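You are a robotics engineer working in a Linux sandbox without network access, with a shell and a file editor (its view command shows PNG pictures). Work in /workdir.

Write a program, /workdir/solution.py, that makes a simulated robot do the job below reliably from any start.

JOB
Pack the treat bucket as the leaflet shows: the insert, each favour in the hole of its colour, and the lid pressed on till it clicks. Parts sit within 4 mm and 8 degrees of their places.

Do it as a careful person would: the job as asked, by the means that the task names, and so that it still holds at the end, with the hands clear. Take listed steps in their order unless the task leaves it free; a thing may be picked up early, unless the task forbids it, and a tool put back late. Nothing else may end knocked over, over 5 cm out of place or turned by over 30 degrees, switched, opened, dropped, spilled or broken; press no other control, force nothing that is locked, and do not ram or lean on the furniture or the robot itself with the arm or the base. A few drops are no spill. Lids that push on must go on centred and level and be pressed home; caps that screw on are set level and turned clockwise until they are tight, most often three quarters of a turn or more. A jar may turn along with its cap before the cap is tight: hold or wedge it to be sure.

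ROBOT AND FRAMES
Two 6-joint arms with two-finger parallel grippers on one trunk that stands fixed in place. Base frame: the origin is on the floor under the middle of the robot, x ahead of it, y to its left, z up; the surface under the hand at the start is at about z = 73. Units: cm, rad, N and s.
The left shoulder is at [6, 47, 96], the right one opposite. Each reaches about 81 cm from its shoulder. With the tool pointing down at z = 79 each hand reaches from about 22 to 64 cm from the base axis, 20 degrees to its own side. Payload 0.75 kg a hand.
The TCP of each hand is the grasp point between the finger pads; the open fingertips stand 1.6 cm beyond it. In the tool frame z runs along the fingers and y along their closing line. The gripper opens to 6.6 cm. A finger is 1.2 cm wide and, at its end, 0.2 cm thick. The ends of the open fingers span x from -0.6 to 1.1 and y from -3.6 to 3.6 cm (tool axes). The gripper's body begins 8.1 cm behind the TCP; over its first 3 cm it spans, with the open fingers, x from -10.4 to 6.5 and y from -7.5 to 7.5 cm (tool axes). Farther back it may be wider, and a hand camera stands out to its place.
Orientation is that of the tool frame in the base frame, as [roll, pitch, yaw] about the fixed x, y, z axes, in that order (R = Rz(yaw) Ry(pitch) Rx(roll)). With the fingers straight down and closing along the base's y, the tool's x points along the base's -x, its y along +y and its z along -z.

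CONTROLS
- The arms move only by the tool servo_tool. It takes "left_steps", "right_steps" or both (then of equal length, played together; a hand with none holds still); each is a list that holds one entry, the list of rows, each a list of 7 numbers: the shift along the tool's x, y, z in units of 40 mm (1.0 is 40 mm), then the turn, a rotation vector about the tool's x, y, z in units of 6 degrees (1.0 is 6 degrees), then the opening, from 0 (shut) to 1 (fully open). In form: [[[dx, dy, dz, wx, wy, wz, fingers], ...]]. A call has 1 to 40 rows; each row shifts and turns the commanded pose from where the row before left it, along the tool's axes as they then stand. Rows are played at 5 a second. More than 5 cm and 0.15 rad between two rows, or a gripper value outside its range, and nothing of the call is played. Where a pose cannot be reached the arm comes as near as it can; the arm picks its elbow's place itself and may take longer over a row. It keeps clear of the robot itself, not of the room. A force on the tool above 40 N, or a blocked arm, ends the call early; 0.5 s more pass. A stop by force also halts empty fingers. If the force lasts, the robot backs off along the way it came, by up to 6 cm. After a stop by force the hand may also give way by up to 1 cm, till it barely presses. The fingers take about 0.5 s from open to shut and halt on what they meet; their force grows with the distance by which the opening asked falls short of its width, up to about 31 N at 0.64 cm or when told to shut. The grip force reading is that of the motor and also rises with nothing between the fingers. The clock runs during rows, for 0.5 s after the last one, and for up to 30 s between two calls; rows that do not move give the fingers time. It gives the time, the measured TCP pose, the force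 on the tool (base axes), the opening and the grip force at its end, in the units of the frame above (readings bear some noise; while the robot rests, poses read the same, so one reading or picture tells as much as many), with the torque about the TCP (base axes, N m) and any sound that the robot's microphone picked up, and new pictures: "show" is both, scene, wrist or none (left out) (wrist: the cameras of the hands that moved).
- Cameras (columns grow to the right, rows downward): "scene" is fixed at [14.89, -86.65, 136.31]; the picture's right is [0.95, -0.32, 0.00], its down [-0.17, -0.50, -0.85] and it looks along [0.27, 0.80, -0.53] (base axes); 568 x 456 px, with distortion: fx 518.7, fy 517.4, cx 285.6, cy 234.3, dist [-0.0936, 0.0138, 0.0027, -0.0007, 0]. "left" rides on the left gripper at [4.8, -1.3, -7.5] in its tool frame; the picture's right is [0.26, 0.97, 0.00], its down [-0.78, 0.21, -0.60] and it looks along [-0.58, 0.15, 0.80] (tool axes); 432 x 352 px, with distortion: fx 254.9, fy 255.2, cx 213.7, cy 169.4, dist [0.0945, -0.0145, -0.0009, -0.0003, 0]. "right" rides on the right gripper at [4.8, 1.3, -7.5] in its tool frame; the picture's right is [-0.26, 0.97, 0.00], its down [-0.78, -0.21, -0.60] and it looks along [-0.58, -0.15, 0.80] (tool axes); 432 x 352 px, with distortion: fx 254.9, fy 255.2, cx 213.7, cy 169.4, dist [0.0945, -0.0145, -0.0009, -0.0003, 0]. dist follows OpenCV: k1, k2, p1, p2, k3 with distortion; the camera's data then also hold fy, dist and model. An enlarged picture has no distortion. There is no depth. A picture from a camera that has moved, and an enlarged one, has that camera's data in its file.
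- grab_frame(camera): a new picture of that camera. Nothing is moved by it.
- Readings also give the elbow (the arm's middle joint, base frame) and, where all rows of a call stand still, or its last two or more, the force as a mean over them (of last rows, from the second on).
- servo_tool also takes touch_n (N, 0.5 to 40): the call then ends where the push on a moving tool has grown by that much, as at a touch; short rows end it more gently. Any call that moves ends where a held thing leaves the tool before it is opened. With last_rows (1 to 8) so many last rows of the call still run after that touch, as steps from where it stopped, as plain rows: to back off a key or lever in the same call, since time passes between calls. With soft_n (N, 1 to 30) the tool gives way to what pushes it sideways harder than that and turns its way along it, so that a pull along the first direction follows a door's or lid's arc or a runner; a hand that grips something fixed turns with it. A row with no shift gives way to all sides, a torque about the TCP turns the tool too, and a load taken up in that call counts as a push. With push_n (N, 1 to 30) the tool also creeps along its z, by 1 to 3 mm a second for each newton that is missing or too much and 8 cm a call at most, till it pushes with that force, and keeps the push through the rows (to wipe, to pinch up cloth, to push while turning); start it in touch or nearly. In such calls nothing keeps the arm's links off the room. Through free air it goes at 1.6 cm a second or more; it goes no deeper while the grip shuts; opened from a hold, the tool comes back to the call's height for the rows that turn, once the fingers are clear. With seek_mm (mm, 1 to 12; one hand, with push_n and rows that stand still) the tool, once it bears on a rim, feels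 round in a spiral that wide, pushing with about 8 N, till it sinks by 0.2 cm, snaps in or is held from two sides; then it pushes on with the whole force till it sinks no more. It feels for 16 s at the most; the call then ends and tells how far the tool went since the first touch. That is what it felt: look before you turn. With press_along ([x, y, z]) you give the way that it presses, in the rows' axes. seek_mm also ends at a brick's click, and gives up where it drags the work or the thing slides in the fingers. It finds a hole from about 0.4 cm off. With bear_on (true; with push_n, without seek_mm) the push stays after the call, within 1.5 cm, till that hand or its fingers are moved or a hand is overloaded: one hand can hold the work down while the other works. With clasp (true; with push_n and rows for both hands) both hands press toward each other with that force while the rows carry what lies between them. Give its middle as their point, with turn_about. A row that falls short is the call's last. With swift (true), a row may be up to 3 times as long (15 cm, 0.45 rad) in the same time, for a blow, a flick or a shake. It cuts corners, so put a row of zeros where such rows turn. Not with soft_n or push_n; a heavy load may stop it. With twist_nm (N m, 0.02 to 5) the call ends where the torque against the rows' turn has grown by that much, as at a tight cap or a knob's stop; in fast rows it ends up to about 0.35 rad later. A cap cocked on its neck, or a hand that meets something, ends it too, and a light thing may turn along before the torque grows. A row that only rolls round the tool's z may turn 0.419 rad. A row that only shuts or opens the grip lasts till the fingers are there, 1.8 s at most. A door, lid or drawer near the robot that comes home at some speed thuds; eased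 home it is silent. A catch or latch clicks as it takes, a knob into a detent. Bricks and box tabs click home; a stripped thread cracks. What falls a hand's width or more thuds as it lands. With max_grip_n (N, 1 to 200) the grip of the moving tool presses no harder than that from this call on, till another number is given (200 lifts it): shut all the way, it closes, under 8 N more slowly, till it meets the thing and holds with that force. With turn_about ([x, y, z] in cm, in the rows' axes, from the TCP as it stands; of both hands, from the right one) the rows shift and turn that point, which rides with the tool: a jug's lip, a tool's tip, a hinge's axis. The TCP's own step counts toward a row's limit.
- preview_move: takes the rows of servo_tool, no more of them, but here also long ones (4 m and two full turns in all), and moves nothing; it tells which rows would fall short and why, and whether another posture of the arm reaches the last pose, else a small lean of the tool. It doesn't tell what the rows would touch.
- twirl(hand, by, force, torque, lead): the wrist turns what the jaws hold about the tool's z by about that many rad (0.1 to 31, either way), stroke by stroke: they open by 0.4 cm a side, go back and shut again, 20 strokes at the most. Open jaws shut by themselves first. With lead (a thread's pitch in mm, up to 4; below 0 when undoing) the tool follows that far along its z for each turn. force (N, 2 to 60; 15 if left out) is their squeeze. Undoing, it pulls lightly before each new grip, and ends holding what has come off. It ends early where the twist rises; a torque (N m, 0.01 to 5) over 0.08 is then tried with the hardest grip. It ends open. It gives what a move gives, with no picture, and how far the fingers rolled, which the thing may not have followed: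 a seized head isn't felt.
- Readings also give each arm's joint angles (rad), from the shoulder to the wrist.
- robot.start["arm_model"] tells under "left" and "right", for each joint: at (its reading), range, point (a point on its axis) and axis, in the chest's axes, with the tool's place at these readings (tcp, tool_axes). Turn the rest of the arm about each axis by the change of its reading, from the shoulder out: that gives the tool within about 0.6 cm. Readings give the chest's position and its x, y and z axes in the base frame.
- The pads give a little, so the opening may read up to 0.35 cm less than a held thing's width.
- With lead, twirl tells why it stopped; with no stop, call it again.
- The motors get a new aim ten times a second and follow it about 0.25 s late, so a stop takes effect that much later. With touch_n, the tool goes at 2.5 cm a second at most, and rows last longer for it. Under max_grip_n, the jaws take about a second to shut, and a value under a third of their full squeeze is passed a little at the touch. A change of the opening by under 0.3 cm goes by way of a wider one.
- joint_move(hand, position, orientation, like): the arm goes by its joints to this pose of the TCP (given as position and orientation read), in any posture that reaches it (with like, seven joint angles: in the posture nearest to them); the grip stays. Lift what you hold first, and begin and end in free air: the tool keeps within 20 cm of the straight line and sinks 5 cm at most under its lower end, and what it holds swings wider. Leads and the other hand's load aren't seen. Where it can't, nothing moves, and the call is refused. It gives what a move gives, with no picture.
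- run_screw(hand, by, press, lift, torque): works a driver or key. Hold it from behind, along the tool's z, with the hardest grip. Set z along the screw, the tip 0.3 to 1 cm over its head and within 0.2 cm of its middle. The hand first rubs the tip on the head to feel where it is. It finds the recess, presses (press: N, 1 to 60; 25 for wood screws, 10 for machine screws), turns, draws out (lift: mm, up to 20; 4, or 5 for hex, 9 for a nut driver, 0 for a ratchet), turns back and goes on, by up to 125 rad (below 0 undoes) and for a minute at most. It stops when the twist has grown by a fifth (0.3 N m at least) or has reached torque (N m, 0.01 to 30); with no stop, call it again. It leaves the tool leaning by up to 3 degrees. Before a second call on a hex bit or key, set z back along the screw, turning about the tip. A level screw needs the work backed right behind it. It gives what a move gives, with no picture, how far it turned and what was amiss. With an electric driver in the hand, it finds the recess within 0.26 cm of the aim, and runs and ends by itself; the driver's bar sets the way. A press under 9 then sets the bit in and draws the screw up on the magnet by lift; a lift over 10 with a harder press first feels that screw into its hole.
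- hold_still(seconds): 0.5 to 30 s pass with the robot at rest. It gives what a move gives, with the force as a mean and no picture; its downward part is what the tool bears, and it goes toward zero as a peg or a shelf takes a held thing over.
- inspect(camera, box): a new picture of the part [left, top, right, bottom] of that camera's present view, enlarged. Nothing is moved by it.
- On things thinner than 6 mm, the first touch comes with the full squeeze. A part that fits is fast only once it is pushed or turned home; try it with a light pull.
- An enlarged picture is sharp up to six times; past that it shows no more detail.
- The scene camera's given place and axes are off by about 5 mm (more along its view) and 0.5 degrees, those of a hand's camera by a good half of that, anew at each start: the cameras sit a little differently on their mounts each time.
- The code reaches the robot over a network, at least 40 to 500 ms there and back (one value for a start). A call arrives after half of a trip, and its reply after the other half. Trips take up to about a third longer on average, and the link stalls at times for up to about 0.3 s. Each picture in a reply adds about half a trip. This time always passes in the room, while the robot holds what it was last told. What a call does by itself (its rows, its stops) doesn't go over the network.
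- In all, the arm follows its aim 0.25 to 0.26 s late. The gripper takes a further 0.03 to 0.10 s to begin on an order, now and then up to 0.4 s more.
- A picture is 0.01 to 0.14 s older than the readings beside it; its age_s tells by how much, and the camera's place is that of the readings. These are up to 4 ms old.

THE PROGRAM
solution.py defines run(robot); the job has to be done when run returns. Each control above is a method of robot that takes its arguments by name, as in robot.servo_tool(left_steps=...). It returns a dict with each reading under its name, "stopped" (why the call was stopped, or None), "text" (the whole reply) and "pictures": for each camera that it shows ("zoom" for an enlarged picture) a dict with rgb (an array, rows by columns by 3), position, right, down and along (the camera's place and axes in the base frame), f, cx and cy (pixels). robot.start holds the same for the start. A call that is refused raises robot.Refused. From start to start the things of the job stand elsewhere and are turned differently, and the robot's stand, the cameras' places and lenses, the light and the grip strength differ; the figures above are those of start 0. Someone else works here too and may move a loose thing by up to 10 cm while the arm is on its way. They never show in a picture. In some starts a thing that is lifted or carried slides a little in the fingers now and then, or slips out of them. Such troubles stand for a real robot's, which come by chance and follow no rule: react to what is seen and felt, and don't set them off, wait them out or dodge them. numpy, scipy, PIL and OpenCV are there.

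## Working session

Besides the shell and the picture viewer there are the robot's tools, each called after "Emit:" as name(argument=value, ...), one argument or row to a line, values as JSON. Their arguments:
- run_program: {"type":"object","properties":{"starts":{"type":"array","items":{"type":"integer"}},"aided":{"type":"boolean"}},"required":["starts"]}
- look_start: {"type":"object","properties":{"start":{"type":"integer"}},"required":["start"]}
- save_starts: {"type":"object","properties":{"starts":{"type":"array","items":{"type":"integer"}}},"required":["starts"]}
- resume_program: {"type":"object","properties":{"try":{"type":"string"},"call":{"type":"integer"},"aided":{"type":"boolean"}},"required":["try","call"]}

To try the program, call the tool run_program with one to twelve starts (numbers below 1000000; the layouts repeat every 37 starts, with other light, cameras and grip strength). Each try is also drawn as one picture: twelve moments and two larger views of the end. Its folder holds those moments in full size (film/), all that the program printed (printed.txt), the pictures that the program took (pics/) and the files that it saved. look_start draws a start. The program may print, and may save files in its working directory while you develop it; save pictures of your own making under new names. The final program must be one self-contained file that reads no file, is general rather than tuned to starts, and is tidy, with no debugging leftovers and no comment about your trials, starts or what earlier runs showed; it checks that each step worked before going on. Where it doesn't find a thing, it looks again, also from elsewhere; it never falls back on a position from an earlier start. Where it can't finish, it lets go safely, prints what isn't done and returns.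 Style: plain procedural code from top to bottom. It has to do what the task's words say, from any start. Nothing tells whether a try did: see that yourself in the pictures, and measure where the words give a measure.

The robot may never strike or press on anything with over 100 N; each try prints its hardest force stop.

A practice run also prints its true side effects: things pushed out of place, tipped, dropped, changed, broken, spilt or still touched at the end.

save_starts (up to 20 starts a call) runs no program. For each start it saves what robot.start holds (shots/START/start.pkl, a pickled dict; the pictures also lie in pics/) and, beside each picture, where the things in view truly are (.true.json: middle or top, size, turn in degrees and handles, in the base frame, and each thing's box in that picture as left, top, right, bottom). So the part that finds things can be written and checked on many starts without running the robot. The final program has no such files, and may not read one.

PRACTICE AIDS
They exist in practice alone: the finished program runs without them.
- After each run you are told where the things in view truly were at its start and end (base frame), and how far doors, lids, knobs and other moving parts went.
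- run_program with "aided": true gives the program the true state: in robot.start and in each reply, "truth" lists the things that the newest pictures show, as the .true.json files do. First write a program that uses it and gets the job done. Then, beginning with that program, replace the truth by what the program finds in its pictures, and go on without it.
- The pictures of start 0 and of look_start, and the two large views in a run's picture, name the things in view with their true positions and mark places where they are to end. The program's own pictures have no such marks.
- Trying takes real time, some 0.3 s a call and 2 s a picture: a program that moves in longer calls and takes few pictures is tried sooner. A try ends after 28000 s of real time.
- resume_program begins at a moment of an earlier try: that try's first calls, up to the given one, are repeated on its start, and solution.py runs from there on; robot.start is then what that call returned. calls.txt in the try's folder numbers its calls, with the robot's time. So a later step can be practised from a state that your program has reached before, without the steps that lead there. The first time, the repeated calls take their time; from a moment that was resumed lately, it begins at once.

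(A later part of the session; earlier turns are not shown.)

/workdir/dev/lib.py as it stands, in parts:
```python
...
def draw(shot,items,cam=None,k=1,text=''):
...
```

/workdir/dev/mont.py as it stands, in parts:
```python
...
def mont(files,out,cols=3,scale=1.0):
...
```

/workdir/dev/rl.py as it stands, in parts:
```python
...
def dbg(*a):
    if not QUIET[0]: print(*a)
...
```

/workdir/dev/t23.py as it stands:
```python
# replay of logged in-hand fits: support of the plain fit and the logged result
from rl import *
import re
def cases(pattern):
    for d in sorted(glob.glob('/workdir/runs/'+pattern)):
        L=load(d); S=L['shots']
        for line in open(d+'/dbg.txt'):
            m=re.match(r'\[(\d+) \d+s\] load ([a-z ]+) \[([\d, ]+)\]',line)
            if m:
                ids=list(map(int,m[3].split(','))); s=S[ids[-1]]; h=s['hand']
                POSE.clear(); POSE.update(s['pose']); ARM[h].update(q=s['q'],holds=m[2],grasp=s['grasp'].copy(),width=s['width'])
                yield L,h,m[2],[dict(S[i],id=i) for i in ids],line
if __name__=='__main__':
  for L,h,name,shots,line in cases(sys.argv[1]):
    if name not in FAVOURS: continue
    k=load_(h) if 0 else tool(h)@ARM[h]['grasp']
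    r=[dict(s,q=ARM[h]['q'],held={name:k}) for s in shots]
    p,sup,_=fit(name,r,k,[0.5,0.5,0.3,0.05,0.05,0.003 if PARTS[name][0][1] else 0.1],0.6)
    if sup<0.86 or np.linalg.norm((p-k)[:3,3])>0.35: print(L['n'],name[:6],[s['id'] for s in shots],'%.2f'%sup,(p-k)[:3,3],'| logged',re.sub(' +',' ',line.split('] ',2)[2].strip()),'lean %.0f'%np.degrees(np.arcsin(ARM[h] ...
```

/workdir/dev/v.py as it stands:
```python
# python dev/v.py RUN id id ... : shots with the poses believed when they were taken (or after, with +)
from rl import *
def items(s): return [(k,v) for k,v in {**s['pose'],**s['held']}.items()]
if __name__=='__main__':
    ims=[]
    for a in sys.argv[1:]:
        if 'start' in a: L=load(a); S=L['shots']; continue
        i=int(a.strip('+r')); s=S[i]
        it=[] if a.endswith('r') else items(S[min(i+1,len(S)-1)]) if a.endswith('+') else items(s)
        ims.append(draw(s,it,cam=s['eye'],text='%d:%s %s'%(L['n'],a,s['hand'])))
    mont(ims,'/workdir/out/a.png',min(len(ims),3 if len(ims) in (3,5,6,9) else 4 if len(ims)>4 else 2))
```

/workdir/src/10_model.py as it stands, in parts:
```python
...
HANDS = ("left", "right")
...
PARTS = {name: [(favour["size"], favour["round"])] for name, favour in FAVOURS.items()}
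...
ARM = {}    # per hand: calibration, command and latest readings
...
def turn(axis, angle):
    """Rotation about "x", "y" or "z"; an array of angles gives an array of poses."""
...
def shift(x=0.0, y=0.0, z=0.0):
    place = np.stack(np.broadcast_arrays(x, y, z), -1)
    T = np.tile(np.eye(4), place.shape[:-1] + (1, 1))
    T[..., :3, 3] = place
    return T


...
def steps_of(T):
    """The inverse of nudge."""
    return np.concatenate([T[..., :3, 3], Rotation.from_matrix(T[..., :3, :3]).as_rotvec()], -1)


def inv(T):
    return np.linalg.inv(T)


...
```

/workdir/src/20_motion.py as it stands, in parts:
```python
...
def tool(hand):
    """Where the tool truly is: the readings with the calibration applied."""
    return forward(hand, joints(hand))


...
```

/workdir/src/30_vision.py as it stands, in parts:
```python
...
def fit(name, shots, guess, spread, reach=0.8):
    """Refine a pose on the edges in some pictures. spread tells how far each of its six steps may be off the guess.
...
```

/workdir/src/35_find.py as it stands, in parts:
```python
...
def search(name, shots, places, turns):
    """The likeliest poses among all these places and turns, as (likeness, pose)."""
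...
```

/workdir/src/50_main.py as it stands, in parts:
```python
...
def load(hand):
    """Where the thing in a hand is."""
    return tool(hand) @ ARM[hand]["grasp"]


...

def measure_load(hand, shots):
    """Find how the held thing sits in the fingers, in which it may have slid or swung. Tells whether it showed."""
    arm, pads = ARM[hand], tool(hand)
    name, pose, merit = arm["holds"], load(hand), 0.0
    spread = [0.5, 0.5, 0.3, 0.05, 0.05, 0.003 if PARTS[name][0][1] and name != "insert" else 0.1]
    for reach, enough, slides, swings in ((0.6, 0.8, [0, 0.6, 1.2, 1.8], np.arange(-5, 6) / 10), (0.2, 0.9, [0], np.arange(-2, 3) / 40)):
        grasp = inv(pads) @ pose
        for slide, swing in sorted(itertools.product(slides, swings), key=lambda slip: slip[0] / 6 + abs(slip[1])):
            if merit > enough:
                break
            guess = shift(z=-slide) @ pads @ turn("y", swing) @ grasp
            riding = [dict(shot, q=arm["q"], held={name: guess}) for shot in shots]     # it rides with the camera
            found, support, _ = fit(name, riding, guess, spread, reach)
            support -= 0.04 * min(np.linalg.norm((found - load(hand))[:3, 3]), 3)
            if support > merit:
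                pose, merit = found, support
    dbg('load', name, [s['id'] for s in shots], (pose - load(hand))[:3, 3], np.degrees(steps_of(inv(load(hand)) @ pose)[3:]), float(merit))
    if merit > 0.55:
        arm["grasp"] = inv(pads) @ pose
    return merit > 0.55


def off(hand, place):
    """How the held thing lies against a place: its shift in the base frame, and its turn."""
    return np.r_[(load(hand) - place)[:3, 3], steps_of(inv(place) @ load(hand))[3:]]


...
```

View /workdir/out/a.png

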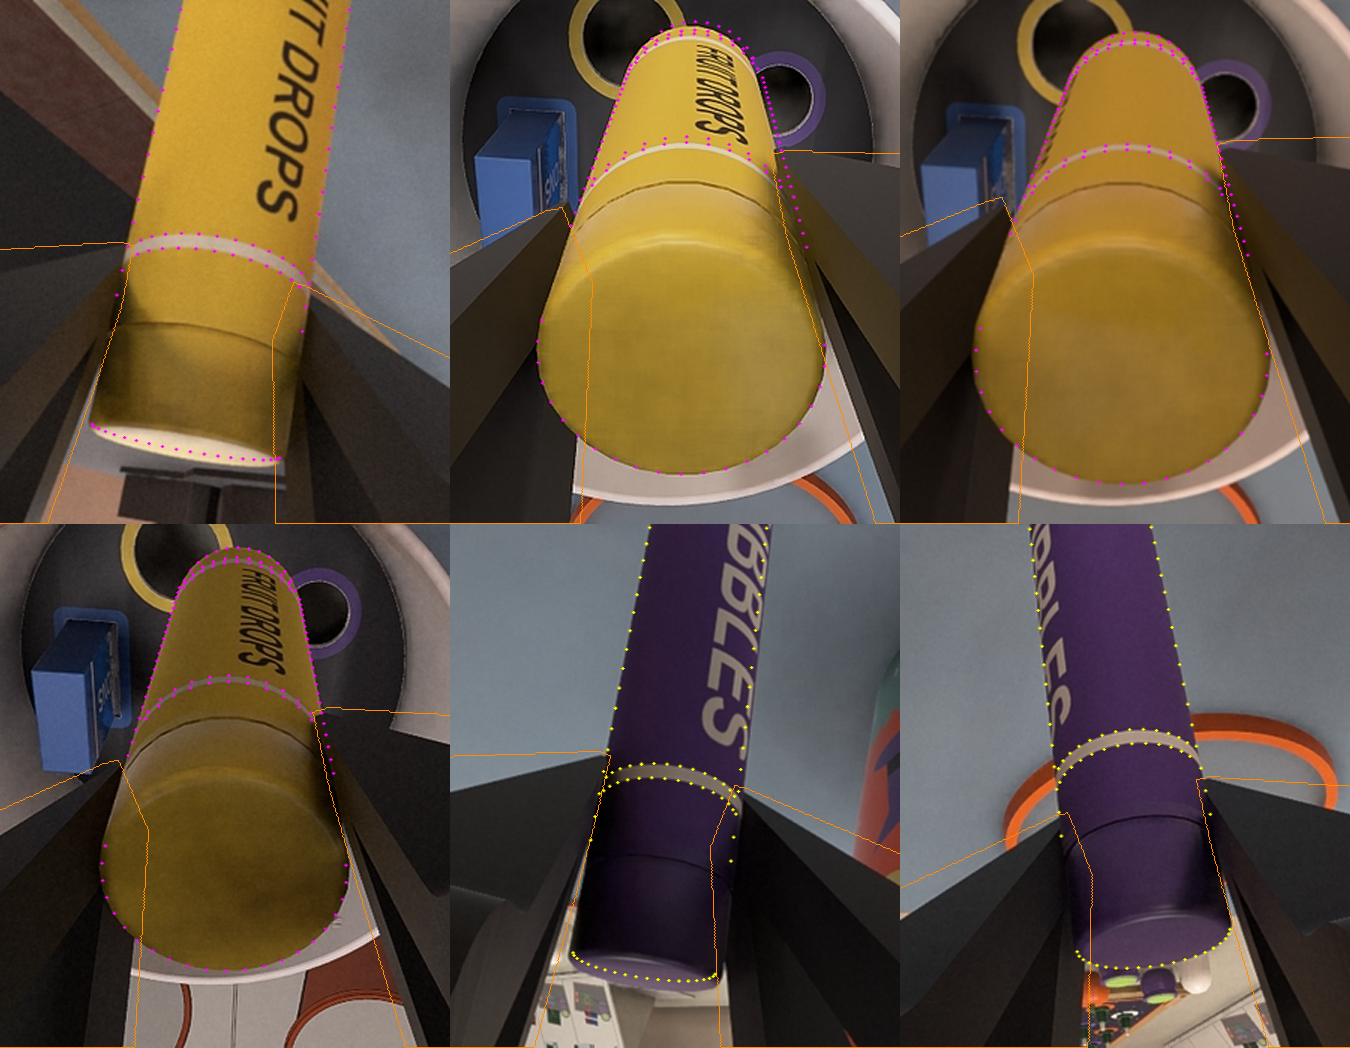

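```bash
cd /workdir && export OMP_NUM_THREADS=1; python - <<'EOF'
p='src/50_main.py'; s=open(p).read()
a=s.index('def measure_load'); b=s.index('def off(')
s=s[:a]+'''def measure_load(hand, shots):
    """Find how the held thing sits in the fingers, in which it may have slid or swung. Tells whether it showed."""
    arm, pads, known = ARM[hand], tool(hand), load(hand)
    name, pose, merit = arm["holds"], known, 0.0
    spread = [0.3, 0.3, 0.3, 0.03, 0.03, 0.003 if PARTS[name][0][1] and name != "insert" else 0.1]
    searches = [(0.25, 0.9, np.arange(-1, 7) * 0.3, np.arange(-2, 3) * 0.025), (0.6, 0.7, np.arange(4) * 0.6, np.arange(-5, 6) * 0.1),
                (0.2, 0.9, np.arange(-1, 2) * 0.2, np.arange(-1, 2) * 0.02)]
    for reach, enough, slides, swings in searches:
        grasp = inv(pads) @ pose
        for slide, swing in sorted(itertools.product(slides, swings), key=lambda slip: abs(slip[0]) + 12 * abs(slip[1])):
            if merit > enough:
                break
            guess = shift(z=-slide) @ pads @ turn("y", swing) @ grasp
            riding = [dict(shot, q=arm["q"], held={name: guess}) for shot in shots]     # it rides with the camera
            found, support, _ = fit(name, riding, guess, spread, reach)
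            support -= 0.1 * min(np.linalg.norm((found - known)[:2, 3]), 1.5)
            if support > merit:
                pose, merit = found, support
    dbg('load', name, [s['id'] for s in shots], (pose - known)[:3, 3], np.degrees(steps_of(inv(known) @ pose)[3:]), float(merit))
    if merit > 0.55:
        arm["grasp"] = inv(pads) @ pose
    return merit > 0.55


'''+s[b:]
open(p,'w').write(s)
EOF
cat > dev/t25.py <<'EOF'
from t23 import *
import lib,rl
last=[]; lib.dbg=lambda *a: last.append(a); ims=[]; T=0
for L,h,name,shots,line in cases(sys.argv[1]):
    t=time.time(); measure_load(h,shots); T=max(T,time.time()-t); a=last[-1]
    old=np.array(re.search(r'\] \[([^\]]+)\] \[',line.split('load')[1])[1].split(),float)
    if a[5]<0.85 and name!='lid' or abs(old-a[3]).max()>0.12:
        print(L['n'],name[:6],a[2],a[3],a[4].round(1),'%.2f'%a[5],'| old',old,line.split()[-1])
        if len(shots)>1 or a[5]<0.8: ims.append(draw(dict(shots[0],q=ARM[h]['q']),[(name,tool(h)@ARM[h]['grasp'])],text='%d:%d %.2f'%(L['n'],a[2][0],a[5])))
print('longest',T); mont(ims[:9],'/workdir/out/a.png',3)
EOF
python dev/t25.py '015_*'
```

```text
1 bubble [88] [ 0.12 -0.04  0.05] [ 0.  -0.4 -0. ] 0.85 | old [ 0.13 -0.04  0.05] 0.85
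1 jelly  [128] [0.09 0.07 0.03] [ 0.  -0.4  0.3] 0.78 | old [0.09 0.08 0.02] 0.78
10 crayon [41] [ 0.31 -0.2  -0.65] [-3.4 -0.4  2.8] 0.92 | old [ 0.06 -0.09 -0.64] 0.91
12 bubble [98] [ 0.03 -0.07 -0.2 ] [ 0.1 -0.5  0. ] 0.91 | old [ 0.04 -0.21 -0.19] 0.90
13 bubble [81] [ 0.16 -0.14 -0.33] [ 0.7 -0.5 -0. ] 0.86 | old [ 0.42 -0.61 -0.33] 0.85
18 sweet  [62] [-0.01 -0.04 -0.02] [-0.5 -0.1  0. ] 0.96 | old [ 0.33  0.43 -0.28] 0.81
18 sweet  [69, 70] [-0.    0.07 -0.39] [ 0.3 -0.2 -0. ] 0.71 | old [-0.01  0.11 -0.4 ] 0.69
18 bubble [82] [-0.02  0.05 -0.06] [ 0.2  0.3 -0. ] 0.88 | old [ 0.12 -0.18 -0.06] 0.87
19 bubble [88] [ 0.02 -0.08 -0.02] [0.5 0.4 0. ] 0.88 | old [ 0.52 -0.85 -0.03] 0.91
20 sweet  [68, 69] [-0.15 -0.13 -0.12] [0.8 1.  0.1] 0.85 | old [ 0.92 -0.07  0.7 ] 0.83
20 sweet  [88] [-2.32 -0.99  0.7 ] [18.6 -3.1  0.4] 0.76 | old [-3.02 -1.1   0.06] 0.88
4 crayon [41] [ 0.04  0.03 -0.08] [0.4 0.4 0.5] 0.84 | old [0.08 0.07 0.14] 0.85
4 bubble [81] [0.15 0.51 0.08] [ 2.8 -1.6  0. ] 0.85 | old [0.3  0.74 0.11] 0.87
7 bubble [84] [-0.09 -0.02 -0.03] [-0.1  0.3 -0. ] 0.84 | old [-0.09 -0.02 -0.03] 0.84
longest 2.6500022411346436
```

```bash
cd /workdir && export OMP_NUM_THREADS=1; sed -n '/^\[49[0-9] /,/^\[63[0-9] /p' runs/015_start13/dbg.txt | sed 's/array(//; s/  */ /g; s/\[ /[/g' | cut -c1-130 | awk '!/creep|align/' | head -40; python dev/v.py 015_start13 128 133 134 136 138 139;  sed -n '/^\[1[2-6][0-9] /p' runs/015_start15/dbg.txt | sed 's/array(//; s/  */ /g; s/\[ /[/g' | cut -c1-130 | head -30
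```

```text
[490 698s] sight right jelly bean box [122] [-0.16 0.03 -0.05] [0.09 0.98 -0.2 ] [0.92]
[493 700s] watch [123] 0.85
[493 700s] locate lid [43.53 -44.41 73.98] [-0.01 0. 1. ] 0.28
[495 703s] sight right jelly bean box [125] [-0.02 0.07 0.07] [0.03 0.3 -0.42] [0.79]
[498 708s] gripped jelly bean box 2.11 2.15 [-0.08 0.09 0.07 -0. -0. 0. ]
[502 715s] watch [126, 127] 0.91
[507 719s] aim insert [130] [0.08 0.07 -0.08] [0.34 0.18 0.05] 0.77 [0.07 0.09 0.11]
[507 719s] load jelly bean box [128, 129] [0.04 0.01 -0.03] [0.17 -0.32 -0.66] 0.97
[509 722s] aim insert [131] [-0. -0.09 0.04] [0.05 0.06 -0.23] 0.95 [0.06 0.08 0.06]
[514 725s] aim insert [132, 133] [-0.01 0.04 -0.05] [0.06 0.15 -0.11] 0.94 [0.05 0.08 0.05]
[520 730s] BLOCKED [0. 0.] [0.09 0.1 -0.01] 134
[528 736s] BLOCKED [-0.05 -0.05] [0.01 0.03 0.15] 135
[538 745s] BLOCKED [-0.1 -0.1] [0.1 -0.06 0.12] 136
[552 756s] BLOCKED [-0.15 -0.05] [0.06 0.05 0.1 ] 137
[565 767s] BLOCKED [-0.15 -0.1 ] [-0.1 -0.19 0.11] 138
[576 776s] BLOCKED [-0.2 0.05] [-0.16 0.19 0.11] 139
[577 777s] PUT FAILED 2.11
[580 786s] sight left bucket [140] [0.02 -0.04 0.11] [-1.28 0.51 0. ] [1.]
[582 789s] sight left insert [141] [-0.05 -0.23 0. ] [0.05 0.01 -0.36] [0.64 0.33 0.12 0.1 0.15 0.17]
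[586 799s] watch [142, 143] 0.92
[586 799s] locate lid [46.38 -41.33 73.9 ] [-0. -0. 1.] 0.15
[591 803s] aim insert [146] [0.01 0.12 0.05] [0.19 0.08 -0.71] 0.80 [0.07 0.09 0.11]
[591 803s] load jelly bean box [144, 145] [-0.08 -0.13 -0.09] [-0.3 0.95 0.25] 0.89
[593 806s] aim insert [147] [-0.05 0.01 -0.07] [0.04 0.17 -0.35] 0.97 [0.06 0.08 0.06]
[597 808s] aim insert [148, 149] [-0.01 -0.02 -0.01] [-0.01 -0.07 -0.04] 0.94 [0.05 0.08 0.05]
[614 824s] landed [0.07 0.11 0.03] [-0.26 -0.14 -0.21]
[618 829s] sight right jelly bean box [150] [-0.05 -0.01 -0.03] [0.76 0.81 0.35] [0.92]
[618 829s] at its place jelly bean box [0.12 0.01 0.09] [0.5 0.84 0.14]
[618 829s] CHOOSE lid 1.80 right True ([47.86, -16.87, 87.6 ]), 0)
[621 838s] sight right lid [151] [0.1 0.09 -0.02] [-0.97 0.25 -0. ] [0.85]
[624 840s] watch [152] 1.00
[626 843s] sight right lid [154] [0.24 0.03 0.02] [-0.01 -0.05 -0. ] [0.04]
[626 843s] CHOOSE lid 1.80 right True ([47.86, -16.87, 87.6 ]), 0)
[629 848s] sight right lid [155] [0.43 0.35 0.04] [-0.06 -0.07 0. ] [0.02]
[631 854s] sight right lid [156] [0.26 0.44 0.03] [0.03 0.01 0. ] [0.02]
[121 234s] gripped crayon box 3.48 3.55 [-0.09 -0.05 -0.03 0. -0.01 0.01]
[125 240s] watch [39, 40] 1.00
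[125 240s] locate sweet tube [53.3 33.29 75.37] [0.23 0.96 -0.15] 0.41
[125 240s] MOVED sweet tube [-1.16 2.97 0.9 ] [39, 40]
[133 258s] locate sweet tube [54.54 30.36 74.55] [0.06 1. -0.02] 0.70
[139 271s] locate sweet tube [54.81 40.62 74.7 ] [-0. -1. -0.03] 0.82
[145 281s] locate sweet tube [54.13 29.62 75.09] [0.07 1. -0.04] 0.66
[151 291s] locate sweet tube [54.2 29.77 75.06] [0.06 1. -0.04] 0.88
[151 291s] PUT FAILED 3.48
[155 301s] watch [53, 54] 1.00
[157 304s] load crayon box [55] [0.05 0.03 -0.02] [-0.02 0.07 -0.45] 0.93
[160 308s] creep [0.09 0.11 0.42] [0.23 0.02 0.06] 0.60 [0.1 -1.2 3. ]
[161 308s] creep [0.05 0.17 0.22] [0.23 0.02 0.07] 0.60 [0.4 -1.1 3. ]
[162 309s] creep [0.04 0.2 -0.05] [0.23 0.02 -0.03] 0.60 [1. -1.4 5.9]
[163 310s] creep [0.07 0.16 -0.07] [0.23 -0.1 -0.02] 0.40 [2.3 -5.2 10.8]
[163 310s] landed [0.07 0.16 -0.07] [0.23 -0.1 -0.02]
[166 315s] CHOOSE crayon box 2.97 right True ([40.83, -15.7 , 75. ]), -10)
```

View /workdir/out/a.png

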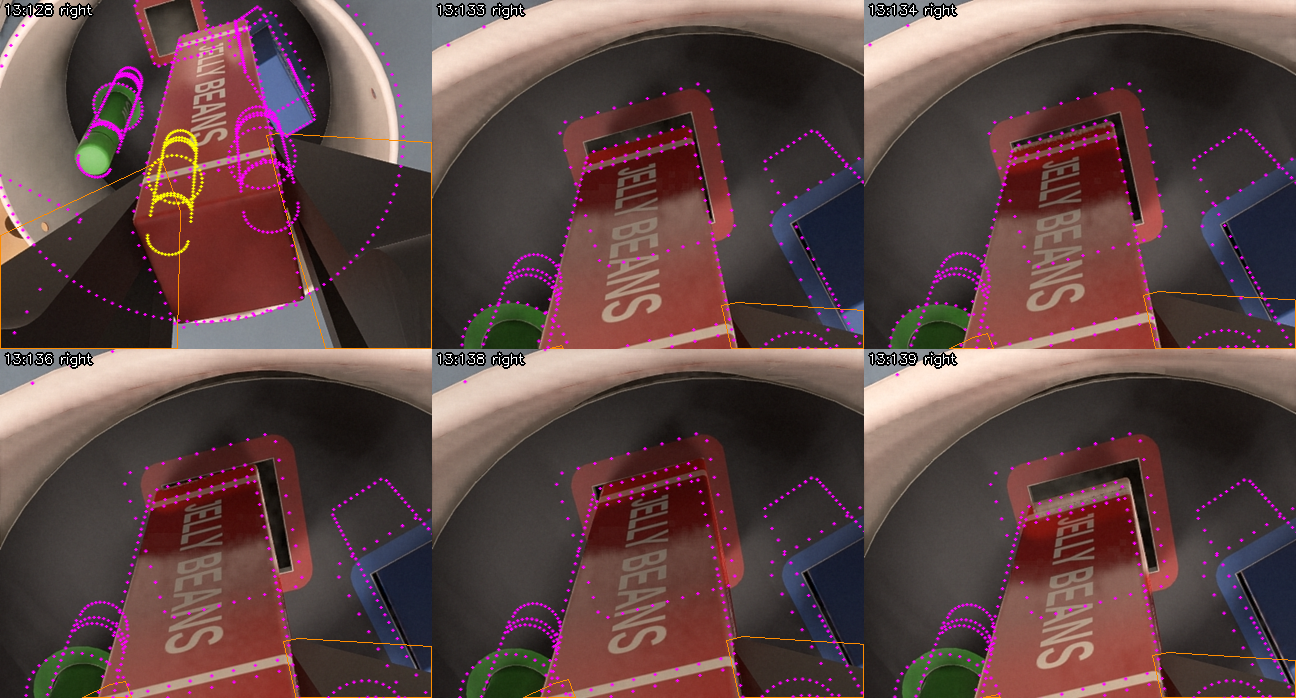

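```bash
cd /workdir && export OMP_NUM_THREADS=1; cat > dev/t26.py <<'EOF'
import re,glob,sys,numpy as np
np.set_printoptions(precision=2,suppress=True,linewidth=200)
ok=[];bad=[];steps=[]
for d in sorted(glob.glob('/workdir/runs/'+sys.argv[1])):
    seq=[];name=None;act=False
    for l in open(d+'/dbg.txt'):
        if 'CHOOSE' in l: name=l.split('CHOOSE ')[1][:5]; act=False
        if 'aim insert' in l or 'aim: out' in l and name[:3]!='lid': act=True; seq=[]
        m=re.search(r'(creep|align) \[([^\]]+)\] \[([^\]]+)\]',l)
        if m and act:
            v=np.array(m[2].split()+m[3].split(),float)
            if seq and m[1]=='creep' and v[2]>0.1: steps.append(v[:3]-seq[-1][:3])
            seq.append(v)
            if v[2]<-0.45:
                e=next(i for i,x in enumerate(seq) if x[2]<0.0); ok.append((name,seq[max(e-1,0)],seq[e])); act=False
        if 'BLOCKED' in l and seq:
            z=seq[-1][2]; e=next(i for i,x in enumerate(seq) if x[2]<z+0.08); bad.append((d[-2:],name,seq[e])); seq=[]
r=np.array([[np.hypot(*a[:2]),np.hypot(*b[:2])] for _,a,b in ok]); print(len(ok),'entered: offset before/after',np.percentile(r,[25,50,75,90,100],axis=0).T)
for b in bad: print(b)
s=np.array(steps); print('step z',np.percentile(s[:,2],[5,25,50,75,95]),'xy jump',np.percentile(np.hypot(s[:,0],s[:,1]),[25,50,75,90,99]))
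EOF
python dev/t26.py '015_*'
```

```text
60 entered: offset before/after [[0.05 0.09 0.12 0.17 0.34]
 [0.04 0.08 0.1  0.15 0.19]]
('13', 'jelly', array([ 0.08,  0.11, -0.01,  0.31,  0.04,  0.01]))
('13', 'jelly', array([ 0.04,  0.09,  0.16,  0.24,  0.21, -0.05]))
('13', 'jelly', array([ 0.12,  0.05,  0.14, -0.02, -0.55, -0.26]))
('13', 'jelly', array([ 0.1 , -0.1 ,  0.16, -0.17,  0.42, -0.27]))
('13', 'jelly', array([ 0.06, -0.09,  0.13, -0.04,  0.43,  0.36]))
('13', 'jelly', array([ 0.07,  0.16,  0.13,  0.77, -0.24, -0.45]))
('16', 'crayo', array([-0.11, -0.06, -0.07, -0.  ,  0.07, -0.04]))
('18', 'crayo', array([ 0.14,  0.12, -0.19, -0.66, -0.42,  0.38]))
('18', 'jelly', array([ 0.02,  0.05,  0.08,  0.27,  0.05, -0.16]))
('18', 'jelly', array([-0.07,  0.1 ,  0.02,  0.27,  0.22, -0.21]))
('19', 'jelly', array([ 0.01,  0.22,  0.02,  0.68, -0.02,  0.  ]))
('20', 'sweet', array([ 0.06, -0.12,  0.67,  0.07,  0.5 ,  0.11]))
('20', 'sweet', array([ 0.1 ,  0.06,  0.6 , -0.12, -0.23, -0.1 ]))
('20', 'sweet', array([ 0.18,  0.1 ,  0.58,  0.51, -0.94, -0.33]))
('20', 'sweet', array([ 0.35, -0.02,  0.48, -1.  , -0.39, -0.19]))
('20', 'sweet', array([ 0.05,  0.06,  0.4 , -0.46,  0.08,  0.14]))
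('20', 'sweet', array([ 0.33,  0.01,  0.16,  0.03, -0.7 , -0.36]))
('23', 'jelly', array([-0.11, -0.01, -0.06,  0.31,  0.02,  0.09]))
step z [-0.25 -0.17 -0.1  -0.03  0.  ] xy jump [0.04 0.07 0.13 0.21 0.38]
```

```bash
cd /workdir && export OMP_NUM_THREADS=1; cat > dev/t27.py <<'EOF'
# jumps of things in the truth that the hands did not cause
from rl import *
for d in sorted(glob.glob('/workdir/runs/'+sys.argv[1])):
    L=load(d); last={}; out=[]
    for i,(n,k,r) in enumerate([(0,0,L['start'])]+L['calls']):
        for t in r.get('truth') or []:
            c=np.array(t['centre']); nm=t['name']
            if nm in last and np.linalg.norm(c-last[nm][1])>2.5 and abs(c[2]-last[nm][1][2])<0.15 and np.linalg.norm(c-last[nm][1])<11:
                j=last[nm][0]; seg=[x for _,_,x in L['calls'][max(j-2,0):i] if 'left_position' in x]
                dist=[min(np.linalg.norm(np.array(x[h+'_position'])-last[nm][1]) for h in HANDS) for x in seg]
                if min(dist)>6.5: out.append('%s calls %d-%d t=%.0f by %s hand dist %s'%(nm,j,i,seg[-1]['time'],(c-last[nm][1])[:2],np.array(dist[-6:]).round(0)))
            last[nm]=(i,c)
    print(L['n'],'; '.join(out))
EOF
python dev/t27.py '01[245]_*' | cut -c1-330; grep -A14 "sight right lid \[154" runs/015_start13/dbg.txt | cut -c1-120
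```

```text
[626 843s] sight right lid [154] [0.24 0.03 0.02] [-0.01 -0.05 -0.  ] [0.04]
[626 843s] CHOOSE lid 1.80 right True (array([ 47.86, -16.87,  87.6 ]), 0)
[629 848s] sight right lid [155] [0.43 0.35 0.04] [-0.06 -0.07  0.  ] [0.02]
[631 854s] sight right lid [156] [0.26 0.44 0.03] [0.03 0.01 0.  ] [0.02]
[633 862s] sight right lid [157] [0.35 0.36 0.02] [0.01 0.   0.  ] [0.02]
[640 872s] locate lid [ 48.06 -39.77  73.75] [ 0.01 -0.01  1.  ] 0.88
[642 875s] sight right lid [161] [ 0.13 -0.11 -0.21] [-0.47 -0.55 -0.  ] [0.85]
[642 875s] CHOOSE lid 1.80 right True (array([ 47.86, -16.87,  87.6 ]), 0)
[645 880s] sight right lid [162] [-0.05  0.07 -0.06] [-0.26  0.17  0.  ] [0.85]
[648 882s] watch [163] 1.00
[650 885s] sight right lid [165] [0.   0.03 0.21] [ 0.63  0.52 -0.  ] [0.77]
[653 891s] gripped lid 2.08 2.05 [ 0.07 -0.01 -0.11 -0.    0.   -0.  ]
[657 897s] watch [166, 167] 0.90
[658 897s] aim bucket [168] [-0.38 -0.21 -0.15] [-0.62  0.81 -0.  ] 0.95 [0.1  0.11 0.02]
[658 897s] load lid [168] [-0.2  -0.06  0.12] [-0.28  2.56 -0.02] 0.79Traceback (most recent call last):
  File "/workdir/dev/t27.py", line 11, in <module>
    if min(dist)>6.5: out.append('%s calls %d-%d t=%.0f by %s hand dist %s'%(nm,j,i,seg[-1]['time'],(c-last[nm][1])[:2],np.array(dist[-6:]).round(0)))
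       ~~~^^^^^^
ValueError: min() iterable argument is empty
```

```bash
cd /workdir && wc -l src/*.py && cat build.sh && cat src/10_model.py src/20_motion.py
```

```text
  178 src/10_model.py
  153 src/20_motion.py
  201 src/30_vision.py
  161 src/35_find.py
  179 src/40_plan.py
  134 src/42_look.py
  121 src/45_choose.py
  336 src/50_main.py
 1463 total
#!/bin/bash
cd /workdir && cat src/*.py "$@" dev/logwrap.py > solution.py && python -m py_compile solution.py && wc -l solution.py
"""Pack the treat bucket: the insert, the five favours, then the lid.

Both arms first calibrate their joints and cameras on the insert. Things are found in the hand cameras' pictures by
colour and measured by fitting their edges. A thing that no single hand can take to its place is set down in between.
Poses are 4 x 4 matrices in the base frame, in cm. A thing's origin is the middle of its foot, with z up its length.
"""
import itertools

import cv2
import numpy as np
from scipy.optimize import least_squares
from scipy.spatial.transform import Rotation

# The arms.
HANDS = ("left", "right")
SIDE = {"left": -1.0, "right": 1.0}
UPPER_ARM, FOREARM, WRIST_TO_TCP, ELBOW_OFFSET = 30.594, 30.0, 20.0, 0.1974
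FULL_OPENING = 6.6
STAND = (18.0, 90.0)     # how far ahead and up the arms keep away from the robot's own stand
SAG, FRICTION = np.array([0, -2, -8, 0, 0, 0]) / 1000, np.array([3, 4, 8, 5, 4.5, 4]) / 1000      # per joint, in rad
CAMERA = np.array([4.82, 1.28, -7.47])     # of the right hand, in the tool frame
# Sections of a finger: z, then its range in x, then its range in y beyond half the opening.
FINGER = np.array([[1.6, -0.3, 0.9, 0.0, 0.2], [0.0, -0.8, 1.3, 0.1, 1.0], [-2.0, -1.7, 1.7, 0.3, 2.0],
                   [-4.5, -2.6, 2.8, 0.45, 2.65], [-7.2, -2.0, 2.0, 0.7, 2.7]])

# Balls (x, y, z, radius) that cover the gripper's body: rail, camera, side mount and wrist.
BODY = np.array([[x, y, -8.6, 1.6] for x in (-1.3, 1.3) for y in np.linspace(-6.3, 6.3, 7)]
                + [[5.1, -1.3, -7.9, 1.4], [5.1, 1.3, -7.9, 1.4], [4.0, 0, -10.5, 2.2], [-9.2, 0, -11.2, 3.3],
                   [-5.5, 0, -11.2, 3.0], [-1.3, 0, -11, 3.6], [0, 0, -15, 3.8], [0, 0, -19, 3.8], [0, 0, -23, 3.8]])

# The kit. Favours are in the leaflet's order; holes are counted anticlockwise round the insert.
FAVOURS = {
    "crayon box": dict(size=(1.65, 3.55, 10.4), round=False, colour="blue", hole=0),
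    "sweet tube": dict(size=(2.9, 2.9, 10.8), round=True, colour="yellow", hole=4),
    "bubble tube": dict(size=(2.2, 2.2, 11.4), round=True, colour="purple", hole=3),
    "glow stick": dict(size=(1.6, 1.6, 11.8), round=True, colour="green", hole=2),
    "jelly bean box": dict(size=(2.15, 2.15, 10.8), round=False, colour="red", hole=1),
}
HOLE_CIRCLE, RING_WIDTH, DISC_HEIGHT = 4.61, 0.55, 5.45
RIM_RADIUS, RIM_HEIGHT, FLOOR_RADIUS = 8.7, 14.4, 6.9
# The upright parts of each thing, as (size, round). The last one is the part to grip.
PARTS = {name: [(favour["size"], favour["round"])] for name, favour in FAVOURS.items()}
PARTS.update(insert=[((14.8, 14.8, DISC_HEIGHT), True), ((2.2, 2.2, 12.0), True)],
             lid=[((18.2, 18.2, 0.9), True), ((2.05, 2.05, 3.7), True)],
             bucket=[((2 * RIM_RADIUS, 2 * RIM_RADIUS, RIM_HEIGHT), True)],
             holder=[((7.0, 28.7, 1.2), False)])
BOARD_Z, BOARD_SIZE, LEAFLET_SIZE = 73.9, (58.0, 86.0, 0.9), (19.3, 42.0, 26.5)
CLEAR_Z = BOARD_Z + RIM_HEIGHT + 2.5     # over everything but the leaflet
BOARD_FROM_HOLDER, LEAFLET_FROM_HOLDER, LEAFLET_LEAN = (-2.5, -27.1), (15.9, -27.1), 0.42
# Hue, its tolerance, and the least saturation.
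COLOURS = dict(blue=(219, 18, 0.42), red=(3, 10, 0.5), green=(108, 28, 0.3), purple=(276, 28, 0.28),
               yellow=(48, 10, 0.4), orange=(16, 11, 0.45), wood=(29, 8, 0.4), mat=(208, 35, 0.07))
DISC_COLOUR = np.array([0.238, 0.21, 0.212])
INSERT_FLOOR, BUCKET_FLOOR, LID_OVERLAP = 0.2, 0.9, 0.7

ARM = {}    # per hand: calibration, command and latest readings
POSE = {}   # per thing: where it was last seen or put
WORK = {}   # the robot, its latest reply, and what is packed


# ---------------------------------------------------------------- geometry

def turn(axis, angle):
    """Rotation about "x", "y" or "z"; an array of angles gives an array of poses."""
    angle = np.asarray(angle, float)
    i, j = {"x": (1, 2), "y": (2, 0), "z": (0, 1)}[axis]
    T = np.tile(np.eye(4), angle.shape + (1, 1))
    T[..., i, i] = T[..., j, j] = np.cos(angle)
    T[..., j, i] = np.sin(angle)
    T[..., i, j] = -np.sin(angle)
    return T


def shift(x=0.0, y=0.0, z=0.0):
    place = np.stack(np.broadcast_arrays(x, y, z), -1)
    T = np.tile(np.eye(4), place.shape[:-1] + (1, 1))
    T[..., :3, 3] = place
    return T


def frame(rotation, place):
    T = np.eye(4)
    T[:3, :3], T[:3, 3] = rotation, place
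    return T


def nudge(step):
    """The pose made of a shift and a rotation vector."""
    return frame(Rotation.from_rotvec(step[3:]).as_matrix(), step[:3])


def steps_of(T):
    """The inverse of nudge."""
    return np.concatenate([T[..., :3, 3], Rotation.from_matrix(T[..., :3, :3]).as_rotvec()], -1)


def inv(T):
    return np.linalg.inv(T)


def carry(T, points):
    return points @ np.swapaxes(T[..., :3, :3], -1, -2) + T[..., None, :3, 3]


def yaw_of(T):
    return np.arctan2(T[..., 1, 0], T[..., 0, 0])


def angle_between(a, b):
    return np.arccos(np.clip(np.sum(a * b, -1), -1, 1))


def circle(radius, z=0.0, n=48):
    a = np.arange(n) * 2 * np.pi / n
    return np.c_[radius * np.cos(a), radius * np.sin(a), np.full(n, z)]


def rectangle(a, b, z=0.0):
    return np.array([[a, -b, z], [a, b, z], [-a, b, z], [-a, -b, z]])


def mesh(*axes):
    return [grid.ravel() for grid in np.meshgrid(*axes, indexing="ij")]


def ramp(value, zero, one):
    return np.clip((value - zero) / (one - zero), 0, 1)


def chain(hand, q):
    """The tool's pose in the shoulder's frame for the six joint angles."""
    s, q = SIDE[hand], np.moveaxis(q, -1, 0)
    return (turn("z", s * q[0]) @ turn("y", q[1] + ELBOW_OFFSET) @ shift(z=UPPER_ARM) @ turn("y", q[2] - ELBOW_OFFSET)
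            @ shift(z=FOREARM) @ turn("z", s * q[3]) @ turn("y", q[4]) @ turn("z", s * q[5]) @ shift(z=WRIST_TO_TCP))


def unchain(hand, T):
    """The inverse of chain, with the elbow up and the wrist bent forward."""
    s, wrist = SIDE[hand], T[..., :3, 3] - WRIST_TO_TCP * T[..., :3, 2]
    d = np.minimum(np.linalg.norm(wrist, axis=-1), UPPER_ARM + FOREARM - 1e-3)
    swing = np.arctan2(wrist[..., 1], wrist[..., 0])
    slope = np.arctan2(np.hypot(wrist[..., 0], wrist[..., 1]), wrist[..., 2])
    upper = slope - np.arccos(np.clip((UPPER_ARM ** 2 + d * d - FOREARM ** 2) / (2 * UPPER_ARM * d), -1, 1))
    lower = slope + np.arccos(np.clip((FOREARM ** 2 + d * d - UPPER_ARM ** 2) / (2 * FOREARM * d), -1, 1))
    W = turn("y", -lower) @ turn("z", -swing) @ T
    return np.stack([s * swing, upper - ELBOW_OFFSET, lower - upper + ELBOW_OFFSET,
                     s * np.arctan2(W[..., 1, 2], W[..., 0, 2]), np.arccos(np.clip(W[..., 2, 2], -1, 1)),
                     s * np.arctan2(W[..., 2, 1], -W[..., 2, 0])], -1)


def forward(hand, q):
    return ARM[hand]["base"] @ chain(hand, q)


def inverse(hand, T):
    return unchain(hand, inv(ARM[hand]["base"]) @ T)


def stretch(hand, T):
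    """How far the wrist is from the shoulder."""
    return np.linalg.norm(T[..., :3, 3] - WRIST_TO_TCP * T[..., :3, 2] - ARM[hand]["base"][:3, 3], axis=-1)


def ease(hand, T):
    """How comfortably the arm holds a pose: about the cm to spare, below zero where it cannot."""
    q, d = inverse(hand, T), stretch(hand, T)
    return np.min([UPPER_ARM + FOREARM - 0.7 - d, d - 19, 10 * (1.15 - q[..., 1]), 10 * (2.2 - abs(q[..., 3])),
                   15 * (q[..., 4] - 0.3), 15 * (2.08 - q[..., 4]), 20 * (2.95 - abs(q[..., 5]))], 0)


def pointing(yaw, lean=0.0):
    """The tool pointing down, leant outward along yaw, with its camera on the inner side."""
    return turn("z", yaw) @ turn("y", np.pi - np.asarray(lean))


def bearing(hand, place):
    return np.arctan2(place[1] - ARM[hand]["shoulder"][1], place[0] - ARM[hand]["shoulder"][0])


# ---------------------------------------------------------------- moving

def read_pose(reply, hand):
    """The tool's pose as read, in the shoulder's frame."""
    return frame(Rotation.from_euler("xyz", reply[hand + "_orientation"]).as_matrix(),
                 reply[hand + "_position"] - ARM[hand]["shoulder"])


def note(reply):
    for hand in HANDS:
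        ARM[hand].update(q=unchain(hand, read_pose(reply, hand)), width=reply[hand + "_grip_width"])
    WORK["clicked"] |= any(sound in str(reply.get("heard")) for sound in ("snap", "click"))
    WORK["reply"] = reply
    return reply


def set_up(robot):
    start = robot.start
    POSE.clear()
    WORK.update(robot=robot, packed=[], clicked=False, dice=np.random.default_rng(0))
    for hand in HANDS:
        shoulder = np.add(start["arm_model"][hand]["point"][1], np.round(start["chest position"], 1))
        ARM[hand] = dict(shoulder=shoulder, base=shift(*shoulder), errors=np.zeros(18), balance=np.ones(3),
                         lens=start["pictures"][hand], opening=FULL_OPENING, holds=None, grasp=None, adrift=True,
                         drift=np.zeros((3, 6)))
        pose, picture = read_pose(start, hand), start["pictures"][hand]
        axes = Rotation.from_matrix(np.stack([picture["right"], picture["down"], picture["along"]], 1)).as_matrix()
        ARM[hand].update(command=pose, mount=frame(pose[:3, :3].T @ axes, CAMERA * [1, SIDE[hand], 1]))
    note(start)


def lag(hand, way, q):
    """How far the command has to be ahead of each joint to move it one way (1 or -1), or to leave it unstrained (0).
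    At the shoulder that grows with the leverage of the arm's weight."""
    leverage = np.sin(q[1] + ELBOW_OFFSET) + 0.6 * np.sin(q[1] + q[2])
    way = np.broadcast_to(way, 6).astype(int)
    return (SAG + FRICTION * way + ARM[hand]["drift"][way, np.arange(6)]
            + leverage * (0.009 * way - 0.014) * np.eye(6)[1])


def take_over(hand):
    """Command the pose that is read, so that the rows after it start from a known pose."""
    arm = ARM[hand]
    arm["drift"] -= arm["drift"][0]
    pose = chain(hand, arm["q"] + lag(hand, 0, arm["q"]))
    note(WORK["robot"].joint_move(hand=hand, position=(pose[:3, 3] + arm["shoulder"]).tolist(),
                                  orientation=Rotation.from_matrix(pose[:3, :3]).as_euler("xyz").tolist(),
                                  like=np.insert(arm["q"], 2, 0).tolist()))
    arm.update(command=pose, adrift=False)


def joints(hand):
    return ARM[hand]["q"] + ARM[hand]["errors"][:6]


def tool(hand):
    """Where the tool truly is: the readings with the calibration applied."""
    return forward(hand, joints(hand))


def play(hand, poses, openings=None, **options):
    """Send the commanded pose through these poses, one row each. Tells whether it went all the way."""
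    arm, rows = ARM[hand], []
    for i, pose in enumerate(poses):
        if openings is not None:
            arm["opening"] = openings[i]
        parts = steps_of(inv(arm["command"]) @ pose)
        n = int(max(np.linalg.norm(parts[:3]) / 4.8, np.linalg.norm(parts[3:]) / 0.145)) + 1
        for k in range(n, 0, -1):
            step = steps_of(inv(arm["command"]) @ pose) / k
            rows.append([*(step[:3] / 4).tolist(), *(np.degrees(step[3:]) / 6).tolist(),
                         float(np.clip(arm["opening"] / FULL_OPENING, 0, 1))])
            arm["command"] = arm["command"] @ nudge(step)
    for i in range(0, len(rows), 40):
        reply = note(WORK["robot"].servo_tool(**{hand + "_steps": [rows[i:i + 40]]}, **options))
        if reply["stopped"] or "out of reach" in reply["text"]:
            arm.update(command=read_pose(reply, hand), adrift=True)
            return False
    return True


def follow(hand, path, **options):
    """Go through true joint angles. Friction makes each joint lag in the way it moves, so the command leads by that.
    Tells whether it went all the way, and the way that each joint went last."""
    arm = ARM[hand]
    lead = unchain(hand, arm["command"]) - arm["q"]
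    last, way, commands = joints(hand), np.zeros(6), []
    for q in path:
        moves = abs(q - last) > 0.002
        way = np.where(moves, np.sign(q - last), way)
        last = np.where(moves | (way * (q - last) > 0), q, last)
        lead = np.where(way != 0, lag(hand, way, q), lead)
        commands.append(last - arm["errors"][:6] + lead)
    return play(hand, list(chain(hand, np.array(commands))), **options), way


def learn_lag(hand, way):
    arm = ARM[hand]
    surprise = np.clip(unchain(hand, arm["command"]) - arm["q"] - lag(hand, way, arm["q"]), -0.012, 0.012)
    arm["drift"] += abs(way) * surprise * (0.45 + 0.15 * np.outer([0, 1, -1], way))


def glide(hand, goal, step=1.0, free=True, **options):
    """Move the tool in a straight line, by step cm a row. Tells whether it went all the way."""
    start = tool(hand)
    parts = steps_of(inv(start) @ goal)
    n = int(max(np.linalg.norm(parts[:3]) / step, np.linalg.norm(parts[3:]) / 0.05)) + 1
    arrived, way = follow(hand, inverse(hand, np.array([start @ nudge(parts * k / n) for k in range(1, n + 1)])), **options)
    if free and arrived:
        learn_lag(hand, way)
    return arrived


def inch(hand, change, rows=1, **options):
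    """Turn the joints by a little. One that turns back first takes up most of its play. Tells whether that ran."""
    arm = ARM[hand]
    lead = unchain(hand, arm["command"]) - arm["q"]
    way = np.sign(change) * (abs(change) > 0.0004)
    least = (lag(hand, 0, arm["q"]) + lag(hand, way, arm["q"])) / 2
    lead = np.where(way * (lead - least) < 0, least, lead)
    path = arm["q"] + lead + np.outer(np.arange(1, rows + 1) / rows, change * abs(way))
    return play(hand, list(chain(hand, path)), **options)


def settle(hand, goal, tolerance=0.12):
    """Bring the lowest point of the tool or its load to where the goal pose has it."""
    tip = lowest_point(hand)[None]
    for _ in range(5):
        if np.linalg.norm(carry(goal, tip) - carry(tool(hand), tip)) < tolerance:
            break
        if not inch(hand, inverse(hand, goal) - joints(hand)):
            return False
    return np.linalg.norm(carry(goal, tip) - carry(tool(hand), tip)) < 0.45


def lowest_point(hand):
    """The fingertips or the foot of what they hold, in the tool frame."""
    return ARM[hand]["grasp"][:3, 3] if ARM[hand]["holds"] else np.array([0, 0, FINGER[0, 0]])


def set_opening(hand, opening, step=7.0):
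    """Open or shut the fingers by step cm a row, the tool standing still."""
    arm = ARM[hand]
    n = int(abs(opening - arm["width"]) / step) + 1
    return play(hand, [arm["command"]] * n, np.linspace(arm["width"], opening, n + 1)[1:])


def finger_corners(opening):
    """The corners of both fingers in the tool frame."""
    return np.array([[[x, side * (opening / 2 + y), z] for z, *span in FINGER for x in span[:2] for y in span[2:]]
                     for side in (1, -1)])
```

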